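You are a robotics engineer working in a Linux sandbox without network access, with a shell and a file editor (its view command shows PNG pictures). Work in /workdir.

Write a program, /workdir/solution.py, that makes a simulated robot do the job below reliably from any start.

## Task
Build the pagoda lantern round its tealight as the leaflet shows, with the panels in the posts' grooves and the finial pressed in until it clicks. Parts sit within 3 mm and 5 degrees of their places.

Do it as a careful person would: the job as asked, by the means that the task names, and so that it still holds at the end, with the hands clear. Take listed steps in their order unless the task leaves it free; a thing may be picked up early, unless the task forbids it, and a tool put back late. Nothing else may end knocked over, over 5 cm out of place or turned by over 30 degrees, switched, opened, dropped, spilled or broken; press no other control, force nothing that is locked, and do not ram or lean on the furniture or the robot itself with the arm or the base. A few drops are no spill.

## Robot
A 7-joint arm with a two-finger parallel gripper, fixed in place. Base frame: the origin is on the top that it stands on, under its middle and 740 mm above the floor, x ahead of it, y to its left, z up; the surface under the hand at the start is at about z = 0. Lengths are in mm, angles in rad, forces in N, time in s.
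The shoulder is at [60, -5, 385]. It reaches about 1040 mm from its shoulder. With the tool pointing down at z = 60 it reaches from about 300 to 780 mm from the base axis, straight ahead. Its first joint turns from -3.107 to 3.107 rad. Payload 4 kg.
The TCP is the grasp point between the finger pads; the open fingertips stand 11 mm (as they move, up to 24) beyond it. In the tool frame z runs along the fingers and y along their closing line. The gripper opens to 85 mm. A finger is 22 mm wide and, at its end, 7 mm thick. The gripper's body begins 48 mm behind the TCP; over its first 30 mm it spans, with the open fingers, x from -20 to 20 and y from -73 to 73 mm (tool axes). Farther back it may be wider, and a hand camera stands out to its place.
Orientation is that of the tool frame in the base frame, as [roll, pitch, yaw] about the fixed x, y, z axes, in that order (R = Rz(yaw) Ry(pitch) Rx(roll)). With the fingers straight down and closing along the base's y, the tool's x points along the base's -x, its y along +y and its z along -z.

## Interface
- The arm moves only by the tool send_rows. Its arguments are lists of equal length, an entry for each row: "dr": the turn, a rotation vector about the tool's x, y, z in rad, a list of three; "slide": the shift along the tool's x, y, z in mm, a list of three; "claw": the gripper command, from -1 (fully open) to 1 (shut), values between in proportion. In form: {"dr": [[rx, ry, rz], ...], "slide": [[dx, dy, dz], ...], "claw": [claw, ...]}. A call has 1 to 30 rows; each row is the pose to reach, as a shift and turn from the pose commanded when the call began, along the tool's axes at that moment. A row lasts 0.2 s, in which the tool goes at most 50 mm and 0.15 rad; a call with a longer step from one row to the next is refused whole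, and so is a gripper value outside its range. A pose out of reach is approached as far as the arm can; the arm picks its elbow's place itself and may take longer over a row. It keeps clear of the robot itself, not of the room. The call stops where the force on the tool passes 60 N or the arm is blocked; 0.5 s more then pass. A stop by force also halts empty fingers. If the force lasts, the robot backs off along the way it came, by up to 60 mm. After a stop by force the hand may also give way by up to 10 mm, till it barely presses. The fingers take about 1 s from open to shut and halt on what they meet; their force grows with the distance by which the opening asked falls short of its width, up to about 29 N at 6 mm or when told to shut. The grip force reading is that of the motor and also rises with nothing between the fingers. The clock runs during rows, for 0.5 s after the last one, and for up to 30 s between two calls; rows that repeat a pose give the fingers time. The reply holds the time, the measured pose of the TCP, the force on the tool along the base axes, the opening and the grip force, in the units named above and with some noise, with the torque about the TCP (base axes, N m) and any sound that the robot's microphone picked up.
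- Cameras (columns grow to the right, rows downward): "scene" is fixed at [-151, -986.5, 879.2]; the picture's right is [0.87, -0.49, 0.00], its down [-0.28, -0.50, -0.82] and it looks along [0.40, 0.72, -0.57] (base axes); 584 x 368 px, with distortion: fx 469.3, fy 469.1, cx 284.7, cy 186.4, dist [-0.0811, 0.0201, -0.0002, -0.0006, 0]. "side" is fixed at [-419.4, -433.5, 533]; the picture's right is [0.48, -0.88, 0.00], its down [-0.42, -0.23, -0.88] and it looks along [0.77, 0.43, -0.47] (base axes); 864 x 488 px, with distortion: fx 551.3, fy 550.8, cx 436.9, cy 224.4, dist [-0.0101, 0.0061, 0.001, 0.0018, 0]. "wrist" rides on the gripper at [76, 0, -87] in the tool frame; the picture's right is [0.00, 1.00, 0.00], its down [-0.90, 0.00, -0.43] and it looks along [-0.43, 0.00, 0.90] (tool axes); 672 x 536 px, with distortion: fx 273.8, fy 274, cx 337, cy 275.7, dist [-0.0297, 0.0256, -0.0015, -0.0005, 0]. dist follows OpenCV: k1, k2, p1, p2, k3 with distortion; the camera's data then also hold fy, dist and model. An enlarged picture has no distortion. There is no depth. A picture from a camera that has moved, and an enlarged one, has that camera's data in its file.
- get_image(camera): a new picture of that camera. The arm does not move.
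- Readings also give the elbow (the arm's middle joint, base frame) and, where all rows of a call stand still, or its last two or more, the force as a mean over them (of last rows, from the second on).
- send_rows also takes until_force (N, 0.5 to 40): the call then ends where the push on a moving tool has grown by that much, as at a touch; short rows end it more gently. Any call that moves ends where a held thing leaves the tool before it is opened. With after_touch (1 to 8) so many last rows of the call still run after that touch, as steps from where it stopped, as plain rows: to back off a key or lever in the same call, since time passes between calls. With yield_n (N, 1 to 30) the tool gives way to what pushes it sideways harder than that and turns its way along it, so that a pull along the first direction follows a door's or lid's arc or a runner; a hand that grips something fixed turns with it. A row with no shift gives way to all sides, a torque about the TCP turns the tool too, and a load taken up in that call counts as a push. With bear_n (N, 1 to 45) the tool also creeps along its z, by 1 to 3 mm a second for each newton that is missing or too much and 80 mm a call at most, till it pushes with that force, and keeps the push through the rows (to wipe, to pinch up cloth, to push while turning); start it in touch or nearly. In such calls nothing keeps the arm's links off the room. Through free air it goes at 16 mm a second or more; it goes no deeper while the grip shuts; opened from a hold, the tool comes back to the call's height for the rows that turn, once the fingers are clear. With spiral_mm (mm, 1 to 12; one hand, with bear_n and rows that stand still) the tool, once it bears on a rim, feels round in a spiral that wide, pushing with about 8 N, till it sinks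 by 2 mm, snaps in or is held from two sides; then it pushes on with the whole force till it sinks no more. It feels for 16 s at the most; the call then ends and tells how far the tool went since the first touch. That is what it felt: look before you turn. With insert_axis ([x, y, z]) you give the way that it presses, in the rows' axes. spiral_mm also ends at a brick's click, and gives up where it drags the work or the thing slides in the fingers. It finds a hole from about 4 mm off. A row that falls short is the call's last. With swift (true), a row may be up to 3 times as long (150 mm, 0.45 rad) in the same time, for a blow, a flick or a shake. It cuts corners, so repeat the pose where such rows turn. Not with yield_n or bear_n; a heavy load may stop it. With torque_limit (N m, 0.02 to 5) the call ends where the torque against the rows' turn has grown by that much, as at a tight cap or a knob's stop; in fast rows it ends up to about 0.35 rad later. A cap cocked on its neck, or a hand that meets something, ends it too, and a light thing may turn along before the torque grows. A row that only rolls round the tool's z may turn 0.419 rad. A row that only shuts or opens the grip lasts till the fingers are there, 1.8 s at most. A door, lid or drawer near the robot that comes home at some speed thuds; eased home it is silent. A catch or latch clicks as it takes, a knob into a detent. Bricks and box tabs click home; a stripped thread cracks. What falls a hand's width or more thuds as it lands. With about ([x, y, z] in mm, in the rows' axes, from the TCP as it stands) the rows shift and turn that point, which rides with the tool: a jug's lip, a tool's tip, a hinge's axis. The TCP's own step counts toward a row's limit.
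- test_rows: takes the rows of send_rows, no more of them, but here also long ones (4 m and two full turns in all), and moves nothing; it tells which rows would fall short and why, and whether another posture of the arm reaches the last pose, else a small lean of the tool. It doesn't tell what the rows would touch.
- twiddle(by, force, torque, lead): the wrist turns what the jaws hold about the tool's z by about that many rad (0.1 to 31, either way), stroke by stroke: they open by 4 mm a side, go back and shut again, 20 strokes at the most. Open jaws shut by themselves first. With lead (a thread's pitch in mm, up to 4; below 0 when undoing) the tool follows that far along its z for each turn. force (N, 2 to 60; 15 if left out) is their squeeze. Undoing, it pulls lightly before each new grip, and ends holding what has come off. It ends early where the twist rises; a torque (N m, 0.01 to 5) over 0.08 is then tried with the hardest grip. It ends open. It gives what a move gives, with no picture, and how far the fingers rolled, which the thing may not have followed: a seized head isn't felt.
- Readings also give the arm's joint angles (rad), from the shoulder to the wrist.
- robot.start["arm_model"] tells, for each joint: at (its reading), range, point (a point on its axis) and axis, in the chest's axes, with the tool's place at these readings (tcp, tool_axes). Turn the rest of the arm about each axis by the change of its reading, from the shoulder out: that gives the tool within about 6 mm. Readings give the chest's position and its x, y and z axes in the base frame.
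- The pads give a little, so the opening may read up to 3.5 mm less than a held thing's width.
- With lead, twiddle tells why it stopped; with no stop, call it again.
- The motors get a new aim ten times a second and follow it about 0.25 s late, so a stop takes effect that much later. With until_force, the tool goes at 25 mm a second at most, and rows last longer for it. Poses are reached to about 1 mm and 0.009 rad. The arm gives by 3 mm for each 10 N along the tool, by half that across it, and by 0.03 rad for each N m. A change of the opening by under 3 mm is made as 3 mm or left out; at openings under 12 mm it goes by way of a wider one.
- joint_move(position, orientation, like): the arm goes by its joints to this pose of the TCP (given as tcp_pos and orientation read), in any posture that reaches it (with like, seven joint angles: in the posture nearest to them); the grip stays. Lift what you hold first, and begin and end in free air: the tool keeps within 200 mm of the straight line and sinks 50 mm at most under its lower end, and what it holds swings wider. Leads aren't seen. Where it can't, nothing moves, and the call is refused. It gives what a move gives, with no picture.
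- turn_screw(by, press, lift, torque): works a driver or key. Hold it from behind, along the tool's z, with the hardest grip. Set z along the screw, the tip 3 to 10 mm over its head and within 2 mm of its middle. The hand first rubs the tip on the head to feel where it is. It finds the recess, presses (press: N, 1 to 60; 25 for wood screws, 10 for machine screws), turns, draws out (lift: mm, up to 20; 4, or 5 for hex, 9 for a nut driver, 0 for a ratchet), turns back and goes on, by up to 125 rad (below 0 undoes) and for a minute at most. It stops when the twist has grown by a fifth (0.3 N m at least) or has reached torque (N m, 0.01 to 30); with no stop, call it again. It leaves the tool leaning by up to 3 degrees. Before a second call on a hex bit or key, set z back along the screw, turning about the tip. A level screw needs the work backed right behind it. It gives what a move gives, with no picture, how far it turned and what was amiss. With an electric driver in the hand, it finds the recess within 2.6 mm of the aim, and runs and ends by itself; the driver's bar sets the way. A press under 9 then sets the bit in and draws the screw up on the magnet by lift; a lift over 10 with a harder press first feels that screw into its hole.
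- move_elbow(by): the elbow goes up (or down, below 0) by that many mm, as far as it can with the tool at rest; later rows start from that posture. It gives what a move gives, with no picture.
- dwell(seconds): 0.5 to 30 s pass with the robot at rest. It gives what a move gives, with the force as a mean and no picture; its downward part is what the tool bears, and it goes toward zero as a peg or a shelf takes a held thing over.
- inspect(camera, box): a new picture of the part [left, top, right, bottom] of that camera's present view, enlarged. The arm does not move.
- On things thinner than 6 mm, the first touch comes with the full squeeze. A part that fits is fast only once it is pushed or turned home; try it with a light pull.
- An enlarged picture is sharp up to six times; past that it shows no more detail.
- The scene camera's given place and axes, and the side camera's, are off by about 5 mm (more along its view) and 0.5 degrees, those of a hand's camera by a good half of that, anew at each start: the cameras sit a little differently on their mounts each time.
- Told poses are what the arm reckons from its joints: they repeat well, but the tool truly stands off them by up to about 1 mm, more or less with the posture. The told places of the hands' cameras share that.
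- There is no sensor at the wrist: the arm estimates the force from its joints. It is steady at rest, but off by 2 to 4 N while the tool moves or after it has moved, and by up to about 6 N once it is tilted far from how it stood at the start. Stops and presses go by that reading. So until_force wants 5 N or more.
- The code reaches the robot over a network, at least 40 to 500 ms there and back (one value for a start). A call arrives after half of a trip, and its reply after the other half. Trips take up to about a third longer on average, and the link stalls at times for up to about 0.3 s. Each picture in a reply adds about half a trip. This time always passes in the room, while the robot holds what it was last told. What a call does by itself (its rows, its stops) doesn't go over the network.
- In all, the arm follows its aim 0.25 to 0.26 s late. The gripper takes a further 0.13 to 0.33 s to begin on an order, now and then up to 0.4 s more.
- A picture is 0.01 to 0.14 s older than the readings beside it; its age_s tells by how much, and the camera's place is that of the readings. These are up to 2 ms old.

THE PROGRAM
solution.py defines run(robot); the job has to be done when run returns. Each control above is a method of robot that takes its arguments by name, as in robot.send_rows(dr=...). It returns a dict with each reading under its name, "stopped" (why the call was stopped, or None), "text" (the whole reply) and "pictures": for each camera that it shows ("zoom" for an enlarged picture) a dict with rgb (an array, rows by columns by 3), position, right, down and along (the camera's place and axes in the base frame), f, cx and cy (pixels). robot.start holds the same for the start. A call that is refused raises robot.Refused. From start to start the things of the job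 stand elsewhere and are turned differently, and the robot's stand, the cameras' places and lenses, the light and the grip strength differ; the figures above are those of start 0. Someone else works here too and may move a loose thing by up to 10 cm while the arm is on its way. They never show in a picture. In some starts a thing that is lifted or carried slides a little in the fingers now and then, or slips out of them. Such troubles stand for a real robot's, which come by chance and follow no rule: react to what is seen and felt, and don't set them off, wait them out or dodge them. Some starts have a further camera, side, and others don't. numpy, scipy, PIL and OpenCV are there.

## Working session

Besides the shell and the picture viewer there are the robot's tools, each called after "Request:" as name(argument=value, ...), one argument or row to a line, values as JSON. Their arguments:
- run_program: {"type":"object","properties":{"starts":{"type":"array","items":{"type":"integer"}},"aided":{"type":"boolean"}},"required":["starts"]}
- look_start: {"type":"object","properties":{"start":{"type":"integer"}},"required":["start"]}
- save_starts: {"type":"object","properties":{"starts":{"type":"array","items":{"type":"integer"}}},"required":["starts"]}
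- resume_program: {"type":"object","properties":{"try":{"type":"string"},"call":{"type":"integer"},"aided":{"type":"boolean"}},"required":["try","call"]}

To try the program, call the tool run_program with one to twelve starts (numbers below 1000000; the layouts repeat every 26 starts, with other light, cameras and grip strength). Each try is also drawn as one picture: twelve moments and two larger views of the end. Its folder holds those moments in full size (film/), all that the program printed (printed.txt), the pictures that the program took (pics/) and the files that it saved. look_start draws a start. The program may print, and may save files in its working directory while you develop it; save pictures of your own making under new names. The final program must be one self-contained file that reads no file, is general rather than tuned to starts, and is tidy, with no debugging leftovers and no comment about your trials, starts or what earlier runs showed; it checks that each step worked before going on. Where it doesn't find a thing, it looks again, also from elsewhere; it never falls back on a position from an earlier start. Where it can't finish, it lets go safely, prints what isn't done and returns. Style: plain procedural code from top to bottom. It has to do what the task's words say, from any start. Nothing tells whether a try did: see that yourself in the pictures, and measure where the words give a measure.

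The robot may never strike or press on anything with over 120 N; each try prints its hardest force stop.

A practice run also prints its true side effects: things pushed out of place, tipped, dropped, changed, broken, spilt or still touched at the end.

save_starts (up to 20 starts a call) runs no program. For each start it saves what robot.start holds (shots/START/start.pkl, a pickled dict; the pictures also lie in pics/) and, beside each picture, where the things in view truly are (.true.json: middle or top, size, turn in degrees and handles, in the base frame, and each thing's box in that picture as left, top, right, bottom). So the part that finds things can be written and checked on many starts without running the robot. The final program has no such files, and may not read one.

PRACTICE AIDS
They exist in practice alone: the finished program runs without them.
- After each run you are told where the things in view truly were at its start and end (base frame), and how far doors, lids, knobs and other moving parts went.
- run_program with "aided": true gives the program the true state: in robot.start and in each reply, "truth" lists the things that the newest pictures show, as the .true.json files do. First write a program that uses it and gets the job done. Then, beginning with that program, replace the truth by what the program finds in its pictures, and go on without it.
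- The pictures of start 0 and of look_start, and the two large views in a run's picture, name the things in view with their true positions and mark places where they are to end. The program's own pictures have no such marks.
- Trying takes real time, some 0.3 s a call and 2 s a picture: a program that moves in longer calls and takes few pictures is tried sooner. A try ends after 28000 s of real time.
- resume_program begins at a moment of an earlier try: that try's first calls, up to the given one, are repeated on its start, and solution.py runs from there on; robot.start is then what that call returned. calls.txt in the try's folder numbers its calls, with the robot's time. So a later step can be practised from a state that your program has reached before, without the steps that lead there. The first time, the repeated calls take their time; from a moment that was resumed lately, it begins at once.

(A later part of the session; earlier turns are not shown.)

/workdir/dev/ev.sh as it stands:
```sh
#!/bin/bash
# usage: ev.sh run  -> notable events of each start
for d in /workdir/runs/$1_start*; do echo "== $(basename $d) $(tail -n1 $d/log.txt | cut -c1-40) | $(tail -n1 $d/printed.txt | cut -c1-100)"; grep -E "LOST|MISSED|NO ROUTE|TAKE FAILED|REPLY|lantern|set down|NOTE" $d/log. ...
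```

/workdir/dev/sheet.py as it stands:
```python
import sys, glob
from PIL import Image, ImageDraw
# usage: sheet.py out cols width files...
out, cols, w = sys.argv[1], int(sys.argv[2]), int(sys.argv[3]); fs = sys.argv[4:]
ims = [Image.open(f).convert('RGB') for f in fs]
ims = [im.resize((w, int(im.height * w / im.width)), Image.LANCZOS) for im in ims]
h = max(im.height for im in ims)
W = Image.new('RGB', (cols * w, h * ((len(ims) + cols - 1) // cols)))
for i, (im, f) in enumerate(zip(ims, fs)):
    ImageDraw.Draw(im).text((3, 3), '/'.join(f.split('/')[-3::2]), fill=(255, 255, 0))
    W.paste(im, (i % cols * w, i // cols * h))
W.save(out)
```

Request:
run_program(
  starts=[151,152,153,154,155,156,157,158,162,167,170,174],
)

```text
start 151: the program ran to its end; ended at 861 s after 377 calls; force stops 0; side effects: none; picture: runs/054_start151/film.png
truly, at the start (base frame, mm): lantern plinth middle [412.0, 248.0, 12.0], turned 164.0 degrees; battery tealight middle [311.0, -203.0, 17.0], turned -49.0 degrees; grooved post middle [775.0, 287.0, 66.0], turned -135.0 degrees; fretwork panel middle [651.0, 390.0, 57.0], turned -135.0 degrees; grooved post middle [737.0, 249.0, 66.0], turned -135.0 degrees; fretwork panel middle [572.0, 310.0, 57.0], turned -135.0 degrees; grooved post middle [699.0, 211.0, 66.0], turned -135.0 degrees; fretwork panel middle [708.0, 333.0, 57.0], turned -135.0 degrees; grooved post middle [660.0, 173.0, 66.0], turned -135.0 degrees; fretwork panel middle [629.0, 254.0, 57.0], turned -135.0 degrees; large roof middle [525.0, -132.0, 27.0], turned 46.0 degrees; upper storey middle [453.0, -265.0, 25.0], turned -178.0 degrees; small roof middle [141.0, -335.0, 23.0], turned -147.0 degrees; brass finial middle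 [267.0, -161.0, 10.0], turned -137.0 degrees
truly, at the end (base frame, mm): lantern plinth middle [412.0, 248.0, 12.0], turned 164.0 degrees; battery tealight middle [412.0, 249.0, 35.0], turned 25.0 degrees; grooved post middle [442.0, 194.0, 66.0], turned 74.0 degrees; fretwork panel middle [400.0, 206.0, 73.0], turned -16.0 degrees; grooved post middle [467.0, 278.0, 66.0], turned 164.0 degrees; fretwork panel middle [455.0, 236.0, 73.0], turned -106.0 degrees; grooved post middle [383.0, 303.0, 66.0], turned 163.0 degrees; fretwork panel middle [370.0, 260.0, 73.0], turned 73.0 degrees; grooved post middle [358.0, 218.0, 66.0], turned 163.0 degrees; fretwork panel middle [424.0, 290.0, 73.0], turned 164.0 degrees; large roof middle [412.0, 249.0, 144.0], turned 163.0 degrees; upper storey middle [412.0, 249.0, 187.0], turned -106.0 degrees; small roof middle [412.0, 250.0, 228.0], turned -16.0 degrees; brass finial middle [412.0, 250.0, 264.0], turned -45.0 degrees
The lantern is built and the finial clicked.

start 152: the program ran to its end; ended at 775 s after 342 calls; force stops 0; side effects: none; picture: runs/054_start152/film.png
truly, at the start (base frame, mm): lantern plinth middle [375.0, 54.0, 12.0], turned -129.0 degrees; battery tealight middle [314.0, -60.0, 17.0], turned 178.0 degrees; grooved post middle [669.0, 181.0, 66.0], turned -135.0 degrees; fretwork panel middle [545.0, 284.0, 57.0], turned -135.0 degrees; grooved post middle [631.0, 143.0, 66.0], turned -135.0 degrees; fretwork panel middle [466.0, 204.0, 57.0], turned -135.0 degrees; grooved post middle [593.0, 105.0, 66.0], turned -135.0 degrees; fretwork panel middle [602.0, 227.0, 57.0], turned -135.0 degrees; grooved post middle [554.0, 66.0, 66.0], turned -135.0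 degrees; fretwork panel middle [523.0, 148.0, 57.0], turned -135.0 degrees; large roof middle [289.0, -207.0, 27.0], turned 45.0 degrees; upper storey middle [363.0, -404.0, 25.0], turned 28.0 degrees; small roof middle [57.0, -440.0, 23.0], turned 51.0 degrees; brass finial middle [180.0, -281.0, 10.0], turned -26.0 degrees; leaflet middle [689.0, -49.0, 133.0], turned -123.0 degrees
truly, at the end (base frame, mm): lantern plinth middle [375.0, 54.0, 12.0], turned -129.0 degrees; battery tealight middle [375.0, 54.0, 35.0], turned -154.0 degrees; grooved post middle [313.0, 48.0, 66.0], turned 141.0 degrees; fretwork panel middle [404.0, 88.0, 73.0], turned 141.0 degrees; grooved post middle [369.0, 116.0, 66.0], turned 141.0 degrees; fretwork panel middle [341.0, 82.0, 73.0], turned -129.0 degrees; grooved post middle [381.0, -8.0, 66.0], turned 52.0 degrees; fretwork panel middle [409.0, 26.0, 73.0], turned -129.0 degrees; grooved post middle [437.0, 60.0, 66.0], turned 141.0 degrees; fretwork panel middle [347.0, 20.0, 73.0], turned 141.0 degrees; large roof middle [375.0, 54.0, 144.0], turned 140.0 degrees; upper storey middle [375.0, 54.0, 187.0], turned 140.0 degrees; small roof middle [374.0, 54.0, 228.0], turned 141.0 degrees; brass finial middle [374.0, 54.0, 264.0], turned 108.0 degrees; leaflet middle [689.0, -49.0, 133.0], turned -123.0 degrees
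The lantern is built and the finial clicked.

start 153: the program ran to its end; ended at 945 s after 398 calls; force stops 0; side effects: none; picture: runs/054_start153/film.png
truly, at the start (base frame, mm): lantern plinth middle [376.0, -138.0, 12.0], turned -147.0 degrees; battery tealight middle [226.0, -119.0, 17.0], turned -31.0 degrees; grooved post middle [570.0, -351.0, 66.0], turned 135.0 degrees; fretwork panel middle [672.0, -227.0, 57.0], turned 135.0 degrees; grooved post middle [532.0, -313.0, 66.0], turned 135.0 degrees; fretwork panel middle [593.0, -148.0, 57.0], turned 135.0 degrees; grooved post middle [494.0, -274.0, 66.0], turned 135.0 degrees; fretwork panel middle [616.0, -284.0, 57.0], turned 135.0 degrees; grooved post middle [455.0, -236.0, 66.0], turned 135.0 degrees; fretwork panel middle [537.0, -204.0, 57.0], turned 135.0 degrees; large roof middle [306.0, 148.0, 27.0], turned 145.0 degrees; upper storey middle [-4.0, 308.0, 25.0], turned 73.0 degrees; small roof middle [158.0, 376.0, 23.0], turned 105.0 degrees; brass finial middle [142.0, 64.0, 10.0], turned 81.0 degrees
truly, at the end (base frame, mm): lantern plinth middle [377.0, -138.0, 12.0], turned -147.0 degrees; battery tealight middle [376.0, -138.0, 35.0], turned 47.0 degrees; grooved post middle [315.0, -125.0, 66.0], turned 123.0 degrees; fretwork panel middle [400.0, -174.0, 73.0], turned -147.0 degrees; grooved post middle [437.0, -150.0, 66.0], turned 122.0 degrees; fretwork panel middle [413.0, -113.0, 73.0], turned 123.0 degrees; grooved post middle [364.0, -198.0, 66.0], turned 123.0 degrees; fretwork panel middle [339.0, -162.0, 73.0], turned 123.0 degrees; grooved post middle [389.0, -76.0, 66.0], turned 123.0 degrees; fretwork panel middle [352.0,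 -100.0, 73.0], turned -147.0 degrees; large roof middle [377.0, -138.0, 144.0], turned -57.0 degrees; upper storey middle [377.0, -138.0, 187.0], turned -57.0 degrees; small roof middle [377.0, -138.0, 228.0], turned -57.0 degrees; brass finial middle [377.0, -138.0, 264.0], turned -116.0 degrees
The lantern is built and the finial clicked.

start 154: the program ran to its end; ended at 955 s after 410 calls; force stops 0; side effects: none; picture: runs/054_start154/film.png
truly, at the start (base frame, mm): lantern plinth middle [512.0, 59.0, 12.0], turned -162.0 degrees; battery tealight middle [345.0, -34.0, 17.0], turned 2.0 degrees; grooved post middle [570.0, -351.0, 66.0], turned 135.0 degrees; fretwork panel middle [672.0, -227.0, 57.0], turned 135.0 degrees; grooved post middle [532.0, -313.0, 66.0], turned 135.0 degrees; fretwork panel middle [593.0, -148.0, 57.0], turned 135.0 degrees; grooved post middle [494.0, -274.0, 66.0], turned 135.0 degrees; fretwork panel middle [616.0, -284.0, 57.0], turned 135.0 degrees; grooved post middle [455.0, -236.0, 66.0], turned 135.0 degrees; fretwork panel middle [537.0, -204.0, 57.0], turned 135.0 degrees; large roof middle [203.0, 227.0, 27.0], turned 134.0 degrees; upper storey middle [200.0, -105.0, 25.0], turned -170.0 degrees; small roof middle [103.0, 431.0, 23.0], turned 106.0 degrees; brass finial middle [304.0, 151.0, 10.0], turned -117.0 degrees
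truly, at the end (base frame, mm): lantern plinth middle [512.0, 59.0, 12.0], turned -162.0 degrees; battery tealight middle [512.0, 58.0, 35.0], turned 20.0 degrees; grooved post middle [484.0, 3.0, 66.0], turned -162.0 degrees; fretwork panel middle [555.0, 72.0, 73.0], turned 108.0 degrees; grooved post middle [540.0, 115.0, 66.0], turned -162.0 degrees; fretwork panel middle [471.0, 45.0, 73.0], turned 108.0 degrees; grooved post middle [457.0, 87.0, 66.0], turned -162.0 degrees; fretwork panel middle [498.0, 101.0, 73.0], turned -162.0 degrees; grooved post middle [568.0, 31.0, 66.0], turned -162.0 degrees; fretwork panel middle [526.0, 16.0, 73.0], turned -162.0 degrees; large roof middle [512.0, 60.0, 144.0], turned -162.0 degrees; upper storey middle [512.0, 59.0, 187.0], turned 108.0 degrees; small roof middle [513.0, 60.0, 228.0], turned 18.0 degrees; brass finial middle [513.0, 60.0, 264.0], turned 125.0 degrees
The lantern is built and the finial clicked.

start 155: the program ran to its end; ended at 867 s after 363 calls; force stops 0; side effects: none; picture: runs/054_start155/film.png
truly, at the start (base frame, mm): lantern plinth middle [271.0, 291.0, 12.0], turned -66.0 degrees; battery tealight middle [274.0, -126.0, 17.0], turned 172.0 degrees; grooved post middle [345.0, 651.0, 66.0], turned -90.0 degrees; fretwork panel middle [185.0, 636.0, 57.0], turned -90.0 degrees; grooved post middle [345.0, 597.0, 66.0], turned -90.0 degrees; fretwork panel middle [185.0, 524.0, 57.0], turned -90.0 degrees; grooved post middle [345.0, 543.0, 66.0], turned -90.0 degrees; fretwork panel middle [265.0, 636.0, 57.0], turned -90.0 degrees; grooved post middle [345.0, 489.0, 66.0], turned -90.0 degrees; fretwork panel middle [265.0, 524.0, 57.0], turned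 -90.0 degrees; large roof middle [200.0, -1.0, 27.0], turned -91.0 degrees; upper storey middle [404.0, 42.0, 25.0], turned 110.0 degrees; small roof middle [138.0, -237.0, 23.0], turned -80.0 degrees; brass finial middle [309.0, 152.0, 10.0], turned -146.0 degrees; leaflet middle [523.0, 672.0, 133.0], turned -86.0 degrees
truly, at the end (base frame, mm): lantern plinth middle [271.0, 291.0, 12.0], turned -66.0 degrees; battery tealight middle [270.0, 290.0, 35.0], turned -120.0 degrees; grooved post middle [249.0, 233.0, 66.0], turned 114.0 degrees; fretwork panel middle [311.0, 309.0, 73.0], turned -66.0 degrees; grooved post middle [213.0, 313.0, 66.0], turned 114.0 degrees; fretwork panel middle [253.0, 331.0, 73.0], turned -156.0 degrees; grooved post middle [329.0, 268.0, 66.0], turned -156.0 degrees; fretwork panel middle [231.0, 273.0, 73.0], turned -66.0 degrees; grooved post middle [293.0, 349.0, 66.0], turned -156.0 degrees; fretwork panel middle [289.0, 251.0, 73.0], turned -156.0 degrees; large roof middle [270.0, 290.0, 144.0], turned -66.0 degrees; upper storey middle [269.0, 291.0, 187.0], turned 114.0 degrees; small roof middle [269.0, 290.0, 228.0], turned 24.0 degrees; brass finial middle [269.0, 290.0, 264.0], turned -7.0 degrees
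The lantern is built and the finial clicked.

start 156: the program ran to its end; ended at 980 s after 365 calls; force stops 0; side effects: none; picture: runs/054_start156/film.png
truly, at the start (base frame, mm): lantern plinth middle [427.0, 152.0, 12.0], turned -95.0 degrees; battery tealight middle [302.0, -365.0, 17.0], turned -46.0 degrees; grooved post middle [775.0, 287.0, 66.0], turned -135.0 degrees; fretwork panel middle [651.0, 390.0, 57.0], turned -135.0 degrees; grooved post middle [737.0, 249.0, 66.0], turned -135.0 degrees; fretwork panel middle [572.0, 310.0, 57.0], turned -135.0 degrees; grooved post middle [699.0, 211.0, 66.0], turned -135.0 degrees; fretwork panel middle [708.0, 333.0, 57.0], turned -135.0 degrees; grooved post middle [660.0, 173.0, 66.0], turned -135.0 degrees; fretwork panel middle [629.0, 254.0, 57.0], turned -135.0 degrees; large roof middle [218.0, 61.0, 27.0], turned -138.0 degrees; upper storey middle [468.0, -255.0, 25.0], turned 151.0 degrees; small roof middle [89.0, -285.0, 23.0], turned -66.0 degrees; brass finial middle [533.0, -130.0, 10.0], turned 32.0 degrees; leaflet middle [911.0, 169.0, 133.0], turned -123.0 degrees
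truly, at the end (base frame, mm): lantern plinth middle [427.0, 152.0, 12.0], turned -95.0 degrees; battery tealight middle [427.0, 152.0, 35.0], turned 39.0 degrees; grooved post middle [387.0, 200.0, 66.0], turned 84.0 degrees; fretwork panel middle [382.0, 156.0, 73.0], turned 85.0 degrees; grooved post middle [378.0, 112.0, 66.0], turned 84.0 degrees; fretwork panel middle [431.0, 196.0, 73.0], turned 175.0 degrees; grooved post middle [475.0, 192.0, 66.0], turned 174.0 degrees; fretwork panel middle [423.0, 108.0, 73.0], turned 175.0 degrees; grooved post middle [467.0, 104.0, 66.0], turned 175.0 degrees; fretwork panel middle [471.0, 148.0, 73.0], turned -95.0 degrees; large roof middle [427.0, 152.0, 144.0], turned 175.0 degrees; upper storey middle [428.0, 152.0, 187.0], turned 175.0 degrees; small roof middle [428.0, 152.0, 228.0], turned -95.0 degrees; brass finial middle [428.0, 152.0, 264.0], turned 122.0 degrees
The lantern is built and the finial clicked.

start 157: the program ran to its end; ended at 891 s after 410 calls; force stops 0; side effects: none; picture: runs/054_start157/film.png
truly, at the start (base frame, mm): lantern plinth middle [183.0, 225.0, 12.0], turned -3.0 degrees; battery tealight middle [311.0, -95.0, 17.0], turned 92.0 degrees; grooved post middle [295.0, 551.0, 66.0], turned -90.0 degrees; fretwork panel middle [135.0, 536.0, 57.0], turned -90.0 degrees; grooved post middle [295.0, 497.0, 66.0], turned -90.0 degrees; fretwork panel middle [135.0, 424.0, 57.0], turned -90.0 degrees; grooved post middle [295.0, 443.0, 66.0], turned -90.0 degrees; fretwork panel middle [215.0, 536.0, 57.0], turned -90.0 degrees; grooved post middle [295.0, 389.0, 66.0], turned -90.0 degrees; fretwork panel middle [215.0, 424.0, 57.0], turned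 -90.0 degrees; large roof middle [346.0, -306.0, 27.0], turned -178.0 degrees; upper storey middle [241.0, -97.0, 25.0], turned -57.0 degrees; small roof middle [73.0, -261.0, 23.0], turned -121.0 degrees; brass finial middle [251.0, 25.0, 10.0], turned -128.0 degrees; leaflet middle [498.0, 577.0, 133.0], turned -83.0 degrees
truly, at the end (base frame, mm): lantern plinth middle [183.0, 225.0, 12.0], turned -3.0 degrees; battery tealight middle [183.0, 225.0, 35.0], turned -159.0 degrees; grooved post middle [229.0, 266.0, 66.0], turned -93.0 degrees; fretwork panel middle [226.0, 222.0, 73.0], turned -93.0 degrees; grooved post middle [224.0, 178.0, 66.0], turned -93.0 degrees; fretwork panel middle [181.0, 180.0, 73.0], turned 177.0 degrees; grooved post middle [136.0, 183.0, 66.0], turned 177.0 degrees; fretwork panel middle [186.0, 268.0, 73.0], turned 177.0 degrees; grooved post middle [141.0, 271.0, 66.0], turned -93.0 degrees; fretwork panel middle [139.0, 228.0, 73.0], turned -93.0 degrees; large roof middle [183.0, 225.0, 144.0], turned -93.0 degrees; upper storey middle [183.0, 224.0, 187.0], turned 87.0 degrees; small roof middle [182.0, 224.0, 228.0], turned 87.0 degrees; brass finial middle [182.0, 224.0, 264.0], turned -63.0 degrees
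The lantern is built and the finial clicked.

start 158: the program ran to its end; ended at 970 s after 357 calls; force stops 0; side effects: none; picture: runs/054_start158/film.png
truly, at the start (base frame, mm): lantern plinth middle [348.0, 153.0, 12.0], turned -79.0 degrees; battery tealight middle [165.0, -152.0, 17.0], turned 157.0 degrees; grooved post middle [704.0, 287.0, 66.0], turned -135.0 degrees; fretwork panel middle [581.0, 390.0, 57.0], turned -135.0 degrees; grooved post middle [666.0, 249.0, 66.0], turned -135.0 degrees; fretwork panel middle [501.0, 310.0, 57.0], turned -135.0 degrees; grooved post middle [628.0, 211.0, 66.0], turned -135.0 degrees; fretwork panel middle [637.0, 333.0, 57.0], turned -135.0 degrees; grooved post middle [590.0, 173.0, 66.0], turned -135.0 degrees; fretwork panel middle [558.0, 254.0, 57.0], turned -135.0 degrees; large roof middle [426.0, -51.0, 27.0], turned 50.0 degrees; upper storey middle [208.0, -428.0, 25.0], turned -38.0 degrees; small roof middle [4.0, -290.0, 23.0], turned -13.0 degrees; brass finial middle [178.0, -368.0, 10.0], turned 174.0 degrees
truly, at the end (base frame, mm): lantern plinth middle [348.0, 153.0, 12.0], turned -79.0 degrees; grooved post middle [314.0, 101.0, 66.0], turned 102.0 degrees; fretwork panel middle [392.0, 162.0, 73.0], turned -79.0 degrees; grooved post middle [297.0, 188.0, 66.0], turned 101.0 degrees; fretwork panel middle [358.0, 110.0, 73.0], turned -169.0 degrees; grooved post middle [383.0, 205.0, 66.0], turned 101.0 degrees; fretwork panel middle [305.0, 145.0, 73.0], turned -79.0 degrees; grooved post middle [400.0, 118.0, 66.0], turned 101.0 degrees; fretwork panel middle [341.0, 197.0, 73.0], turned -169.0 degrees; large roof middle [349.0, 153.0, 144.0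], turned 101.0 degrees; upper storey middle [349.0, 154.0, 187.0], turned 11.0 degrees; small roof middle [349.0, 153.0, 228.0], turned 11.0 degrees; brass finial middle [349.0, 153.0, 264.0], turned -93.0 degrees
The lantern is built and the finial clicked.

start 162: the program ran to its end; ended at 850 s after 374 calls; force stops 0; side effects: none; picture: runs/054_start162/film.png
truly, at the start (base frame, mm): lantern plinth middle [348.0, 103.0, 12.0], turned 5.0 degrees; battery tealight middle [394.0, -322.0, 17.0], turned -29.0 degrees; grooved post middle [704.0, 216.0, 66.0], turned -135.0 degrees; fretwork panel middle [581.0, 319.0, 57.0], turned -135.0 degrees; grooved post middle [666.0, 178.0, 66.0], turned -135.0 degrees; fretwork panel middle [501.0, 240.0, 57.0], turned -135.0 degrees; grooved post middle [628.0, 140.0, 66.0], turned -135.0 degrees; fretwork panel middle [637.0, 262.0, 57.0], turned -135.0 degrees; grooved post middle [590.0, 102.0, 66.0], turned -135.0 degrees; fretwork panel middle [558.0, 183.0, 57.0], turned -135.0 degrees; large roof middle [125.0, -218.0, 27.0], turned -127.0 degrees; upper storey middle [251.0, -50.0, 25.0], turned -121.0 degrees; small roof middle [29.0, -402.0, 23.0], turned 55.0 degrees; brass finial middle [243.0, -337.0, 10.0], turned 7.0 degrees
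truly, at the end (base frame, mm): lantern plinth middle [348.0, 103.0, 12.0], turned 5.0 degrees; battery tealight middle [349.0, 104.0, 35.0], turned 43.0 degrees; grooved post middle [300.0, 143.0, 66.0], turned -175.0 degrees; fretwork panel middle [343.0, 148.0, 73.0], turned -175.0 degrees; grooved post middle [388.0, 152.0, 66.0], turned -175.0 degrees; fretwork panel middle [352.0, 60.0, 73.0], turned -175.0 degrees; grooved post middle [309.0, 56.0, 66.0], turned -174.0 degrees; fretwork panel middle [393.0, 108.0, 73.0], turned -85.0 degrees; grooved post middle [396.0, 64.0, 66.0], turned -175.0 degrees; fretwork panel middle [304.0, 100.0, 73.0], turned -85.0 degrees; large roof middle [349.0, 103.0, 144.0], turned -85.0 degrees; upper storey middle [349.0, 103.0, 187.0], turned -84.0 degrees; small roof middle [349.0, 104.0, 228.0], turned -85.0 degrees; brass finial middle [349.0, 104.0, 264.0], turned 110.0 degrees
The lantern is built and the finial clicked.

start 167: the program ran to its end; ended at 1050 s after 466 calls; force stops 0; side effects: none; picture: runs/054_start167/film.png
truly, at the start (base frame, mm): lantern plinth middle [39.0, 294.0, 12.0], turned 49.0 degrees; battery tealight middle [258.0, 230.0, 17.0], turned 2.0 degrees; grooved post middle [245.0, 601.0, 66.0], turned -90.0 degrees; fretwork panel middle [85.0, 586.0, 57.0], turned -90.0 degrees; grooved post middle [245.0, 547.0, 66.0], turned -90.0 degrees; fretwork panel middle [85.0, 474.0, 57.0], turned -90.0 degrees; grooved post middle [245.0, 493.0, 66.0], turned -90.0 degrees; fretwork panel middle [165.0, 586.0, 57.0], turned -90.0 degrees; grooved post middle [245.0, 439.0, 66.0], turned -90.0 degrees; fretwork panel middle [165.0, 474.0, 57.0], turned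 -90.0 degrees; large roof middle [408.0, 87.0, 27.0], turned -93.0 degrees; upper storey middle [159.0, 107.0, 25.0], turned -177.0 degrees; small roof middle [65.0, -270.0, 23.0], turned -112.0 degrees; brass finial middle [243.0, 186.0, 10.0], turned 142.0 degrees; leaflet middle [490.0, 423.0, 133.0], turned -92.0 degrees
truly, at the end (base frame, mm): lantern plinth middle [34.0, 333.0, 12.0], turned 51.0 degrees; battery tealight middle [33.0, 333.0, 35.0], turned 53.0 degrees; grooved post middle [27.0, 395.0, 66.0], turned -39.0 degrees; fretwork panel middle [5.0, 298.0, 73.0], turned -40.0 degrees; grooved post middle [95.0, 339.0, 66.0], turned -39.0 degrees; fretwork panel middle [61.0, 367.0, 73.0], turned -39.0 degrees; grooved post middle [-29.0, 326.0, 66.0], turned -128.0 degrees; fretwork panel middle [68.0, 305.0, 73.0], turned -129.0 degrees; grooved post middle [40.0, 270.0, 66.0], turned 51.0 degrees; fretwork panel middle [-1.0, 361.0, 73.0], turned -129.0 degrees; large roof middle [33.0, 333.0, 144.0], turned -39.0 degrees; upper storey middle [33.0, 332.0, 187.0], turned -129.0 degrees; small roof middle [33.0, 332.0, 228.0], turned 50.0 degrees; brass finial middle [33.0, 332.0, 264.0], turned 20.0 degrees; leaflet middle [490.0, 423.0, 133.0], turned -92.0 degrees
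The lantern is built and the finial clicked.

start 170: the program ran to its end; ended at 1104 s after 413 calls; force stops 0; side effects: none; picture: runs/054_start170/film.png
truly, at the start (base frame, mm): lantern plinth middle [159.0, 333.0, 12.0], turned -4.0 degrees; battery tealight middle [225.0, -45.0, 17.0], turned -158.0 degrees; grooved post middle [345.0, 651.0, 66.0], turned -90.0 degrees; fretwork panel middle [185.0, 636.0, 57.0], turned -90.0 degrees; grooved post middle [345.0, 597.0, 66.0], turned -90.0 degrees; fretwork panel middle [185.0, 524.0, 57.0], turned -90.0 degrees; grooved post middle [345.0, 543.0, 66.0], turned -90.0 degrees; fretwork panel middle [265.0, 636.0, 57.0], turned -90.0 degrees; grooved post middle [345.0, 489.0, 66.0], turned -90.0 degrees; fretwork panel middle [265.0, 524.0, 57.0], turned -90.0 degrees; large roof middle [513.0, 175.0, 27.0], turned 168.0 degrees; upper storey middle [558.0, 33.0, 25.0], turned 79.0 degrees; small roof middle [195.0, -232.0, 23.0], turned -75.0 degrees; brass finial middle [327.0, -271.0, 10.0], turned -125.0 degrees
truly, at the end (base frame, mm): lantern plinth middle [159.0, 333.0, 12.0], turned -4.0 degrees; battery tealight middle [159.0, 333.0, 35.0], turned 18.0 degrees; grooved post middle [112.0, 292.0, 66.0], turned 176.0 degrees; fretwork panel middle [163.0, 377.0, 73.0], turned 176.0 degrees; grooved post middle [207.0, 374.0, 66.0], turned -94.0 degrees; fretwork panel middle [115.0, 335.0, 73.0], turned -94.0 degrees; grooved post middle [118.0, 380.0, 66.0], turned -94.0 degrees; fretwork panel middle [156.0, 289.0, 73.0], turned 176.0 degrees; grooved post middle [200.0, 286.0, 66.0], turned -94.0 degrees; fretwork panel middle [204.0, 329.0, 73.0], turned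 -94.0 degrees; large roof middle [159.0, 334.0, 144.0], turned -94.0 degrees; upper storey middle [160.0, 334.0, 187.0], turned 176.0 degrees; small roof middle [160.0, 335.0, 228.0], turned 176.0 degrees; brass finial middle [160.0, 335.0, 264.0], turned -18.0 degrees
The lantern is built and the finial clicked.

start 174: the program ran to its end; ended at 914 s after 365 calls; force stops 0; side effects: none; picture: runs/054_start174/film.png
truly, at the start (base frame, mm): lantern plinth middle [358.0, -9.0, 12.0], turned 88.0 degrees; battery tealight middle [416.0, -126.0, 17.0], turned -18.0 degrees; grooved post middle [345.0, 351.0, 66.0], turned -90.0 degrees; fretwork panel middle [185.0, 336.0, 57.0], turned -90.0 degrees; grooved post middle [345.0, 297.0, 66.0], turned -90.0 degrees; fretwork panel middle [185.0, 224.0, 57.0], turned -90.0 degrees; grooved post middle [345.0, 243.0, 66.0], turned -90.0 degrees; fretwork panel middle [265.0, 336.0, 57.0], turned -90.0 degrees; grooved post middle [345.0, 189.0, 66.0], turned -90.0 degrees; fretwork panel middle [265.0, 224.0, 57.0], turned -90.0 degrees; large roof middle [118.0, -244.0, 27.0], turned -93.0 degrees; upper storey middle [530.0, -296.0, 25.0], turned -82.0 degrees; small roof middle [259.0, -507.0, 23.0], turned 31.0 degrees; brass finial middle [273.0, -168.0, 10.0], turned -122.0 degrees
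truly, at the end (base frame, mm): lantern plinth middle [358.0, -9.0, 12.0], turned 88.0 degrees; battery tealight middle [359.0, -9.0, 35.0], turned 2.0 degrees; grooved post middle [401.0, -55.0, 66.0], turned 88.0 degrees; fretwork panel middle [357.0, -54.0, 73.0], turned 178.0 degrees; grooved post middle [313.0, -52.0, 66.0], turned 88.0 degrees; fretwork panel middle [314.0, -8.0, 73.0], turned 88.0 degrees; grooved post middle [316.0, 36.0, 66.0], turned 88.0 degrees; fretwork panel middle [360.0, 35.0, 73.0], turned 178.0 degrees; grooved post middle [404.0, 33.0, 66.0], turned -2.0 degrees; fretwork panel middle [402.0, -11.0, 73.0], turned -92.0 degrees; large roof middle [359.0, -10.0, 144.0], turned -2.0 degrees; upper storey middle [359.0, -11.0, 187.0], turned -92.0 degrees; small roof middle [360.0, -11.0, 228.0], turned 88.0 degrees; brass finial middle [360.0, -11.0, 264.0], turned 104.0 degrees
The lantern is built and the finial clicked.
```

```bash
cd /workdir; W=150 dev/ev.sh 054 6 | head -70; echo; grep -E "tealight" runs/054_start158/log.txt | cut -c1-170 | head -12
```

```text
== 054_start151 [377 861 73] END rss 251 | The lantern is built and the finial clicked.
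[223 496 52] MISSED panel 99.64 feeling
[247 554 56] MISSED panel 103.24 feeling
[311 708 65] MISSED upper storey 10.0 feeling
== 054_start152 [342 775 64] END rss 254 | The lantern is built and the finial clicked.
[240 544 52] MISSED panel 99.38 feeling
== 054_start153 [398 945 71] END rss 271 | The lantern is built and the finial clicked.
== 054_start154 [410 955 69] END rss 255 | The lantern is built and the finial clicked.
[50 116 7] REPLY send_rows None {'out of reach, approached as far as the arm can': 'row 20 (row 20: joint 6, 7 at its end (1 is at the shoulder); shor
[53 123 7] REPLY send_rows None {'out of reach, approached as far as the arm can': 'row 1 (row 1: joint 6, 7 at its end (1 is at the shoulder); short 
[59 131 8] REPLY send_rows None {'out of reach, approached as far as the arm can': 'row 5 (row 5: joint 6, 7 at its end (1 is at the shoulder); short 
[62 134 8] REPLY send_rows None {'out of reach, approached as far as the arm can': 'row 2 (row 2: joint 6, 7 at its end (1 is at the shoulder); short 
[65 137 8] REPLY send_rows None {'out of reach, approached as far as the arm can': 'row 1 (row 1: joint 6, 7 at its end (1 is at the shoulder); short 
[71 143 8] REPLY send_rows None {'out of reach, approached as far as the arm can': 'row 1 (row 1: joint 6, 7 at its end (1 is at the shoulder); short 
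== 054_start155 [363 867 66] END rss 248 | The lantern is built and the finial clicked.
== 054_start156 [365 980 71] END rss 266 | The lantern is built and the finial clicked.
== 054_start157 [410 891 73] END rss 269 | The lantern is built and the finial clicked.
[229 480 51] MISSED panel 109.6 feeling
[378 817 71] set down 0.69
== 054_start158 [357 969 63] END rss 251 | The lantern is built and the finial clicked.
== 054_start162 [374 850 69] END rss 267 | The lantern is built and the finial clicked.
[340 773 67] set down 0.54
== 054_start167 [466 1050 78] END rss 254 | The lantern is built and the finial clicked.
[140 311 37] lantern [ 33.34 332.77 -0.41 0.03 -0.09 50.59] 1.0
[425 952 74] set down 1.08
== 054_start170 [413 1104 71] END rss 250 | The lantern is built and the finial clicked.
[285 750 55] MISSED panel 100.95 feeling
[372 982 68] set down -0.3
== 054_start174 [365 913 67] END rss 258 | The lantern is built and the finial clicked.
[153 384 41] MISSED post 15.0 feeling

[100 260 27] examine tealight [ 165.  -152.5    0. ] -> [ 165.51 -152.27    0.28   -0.08   -0.01    0.  ] 0.99
[110 289 34] plan tealight cost 22.14 pick [-55. 184.  33.  -3.  16.  10.] place [ 28. 324.  78.  -2.  16.   6.]
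[114 301 34] take tealight [ 164.98 -152.09    0.21   -0.05    0.04    0.  ] moved [-0.54  0.18 -0.07] 0.83 true None
[122 322 35] held tealight [-0.18  0.03  0.61] [-0.09  0.18 -0.02] 0.83 [0.83 0.82 0.25 0.32 0.83]
[128 337 36] placed tealight [-0.48  0.22  0.63 -0.19 -0.11 -0.19] 0.81 true None
```

```bash
cd /workdir; cat dev/ends.sh; dev/ends.sh out/e1.png 054; dev/ends.sh out/e2.png 051; ls -la out/e1.png out/e2.png; ls runs/054_start158/film
```

```text
#!/bin/bash
# usage: ends.sh out run... : first and last frame of each try
out=$1; shift; files=""
for r in "$@"; do for d in runs/${r}_start*; do files="$files $(ls $d/film/*.png | head -1) $(ls $d/film/*.png | tail -1)"; done; done
python3 dev/sheet.py $out 6 300 $files
-rw-r--r-- 1 agent agent 1870335 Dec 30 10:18 out/e1.png
-rw-r--r-- 1 agent agent 1994070 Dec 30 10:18 out/e2.png
00_0s.png
01_43s.png
02_73s.png
03_111s.png
04_165s.png
05_224s.png
06_320s.png
07_396s.png
08_557s.png
09_771s.png
10_859s.png
11_970s.png
```

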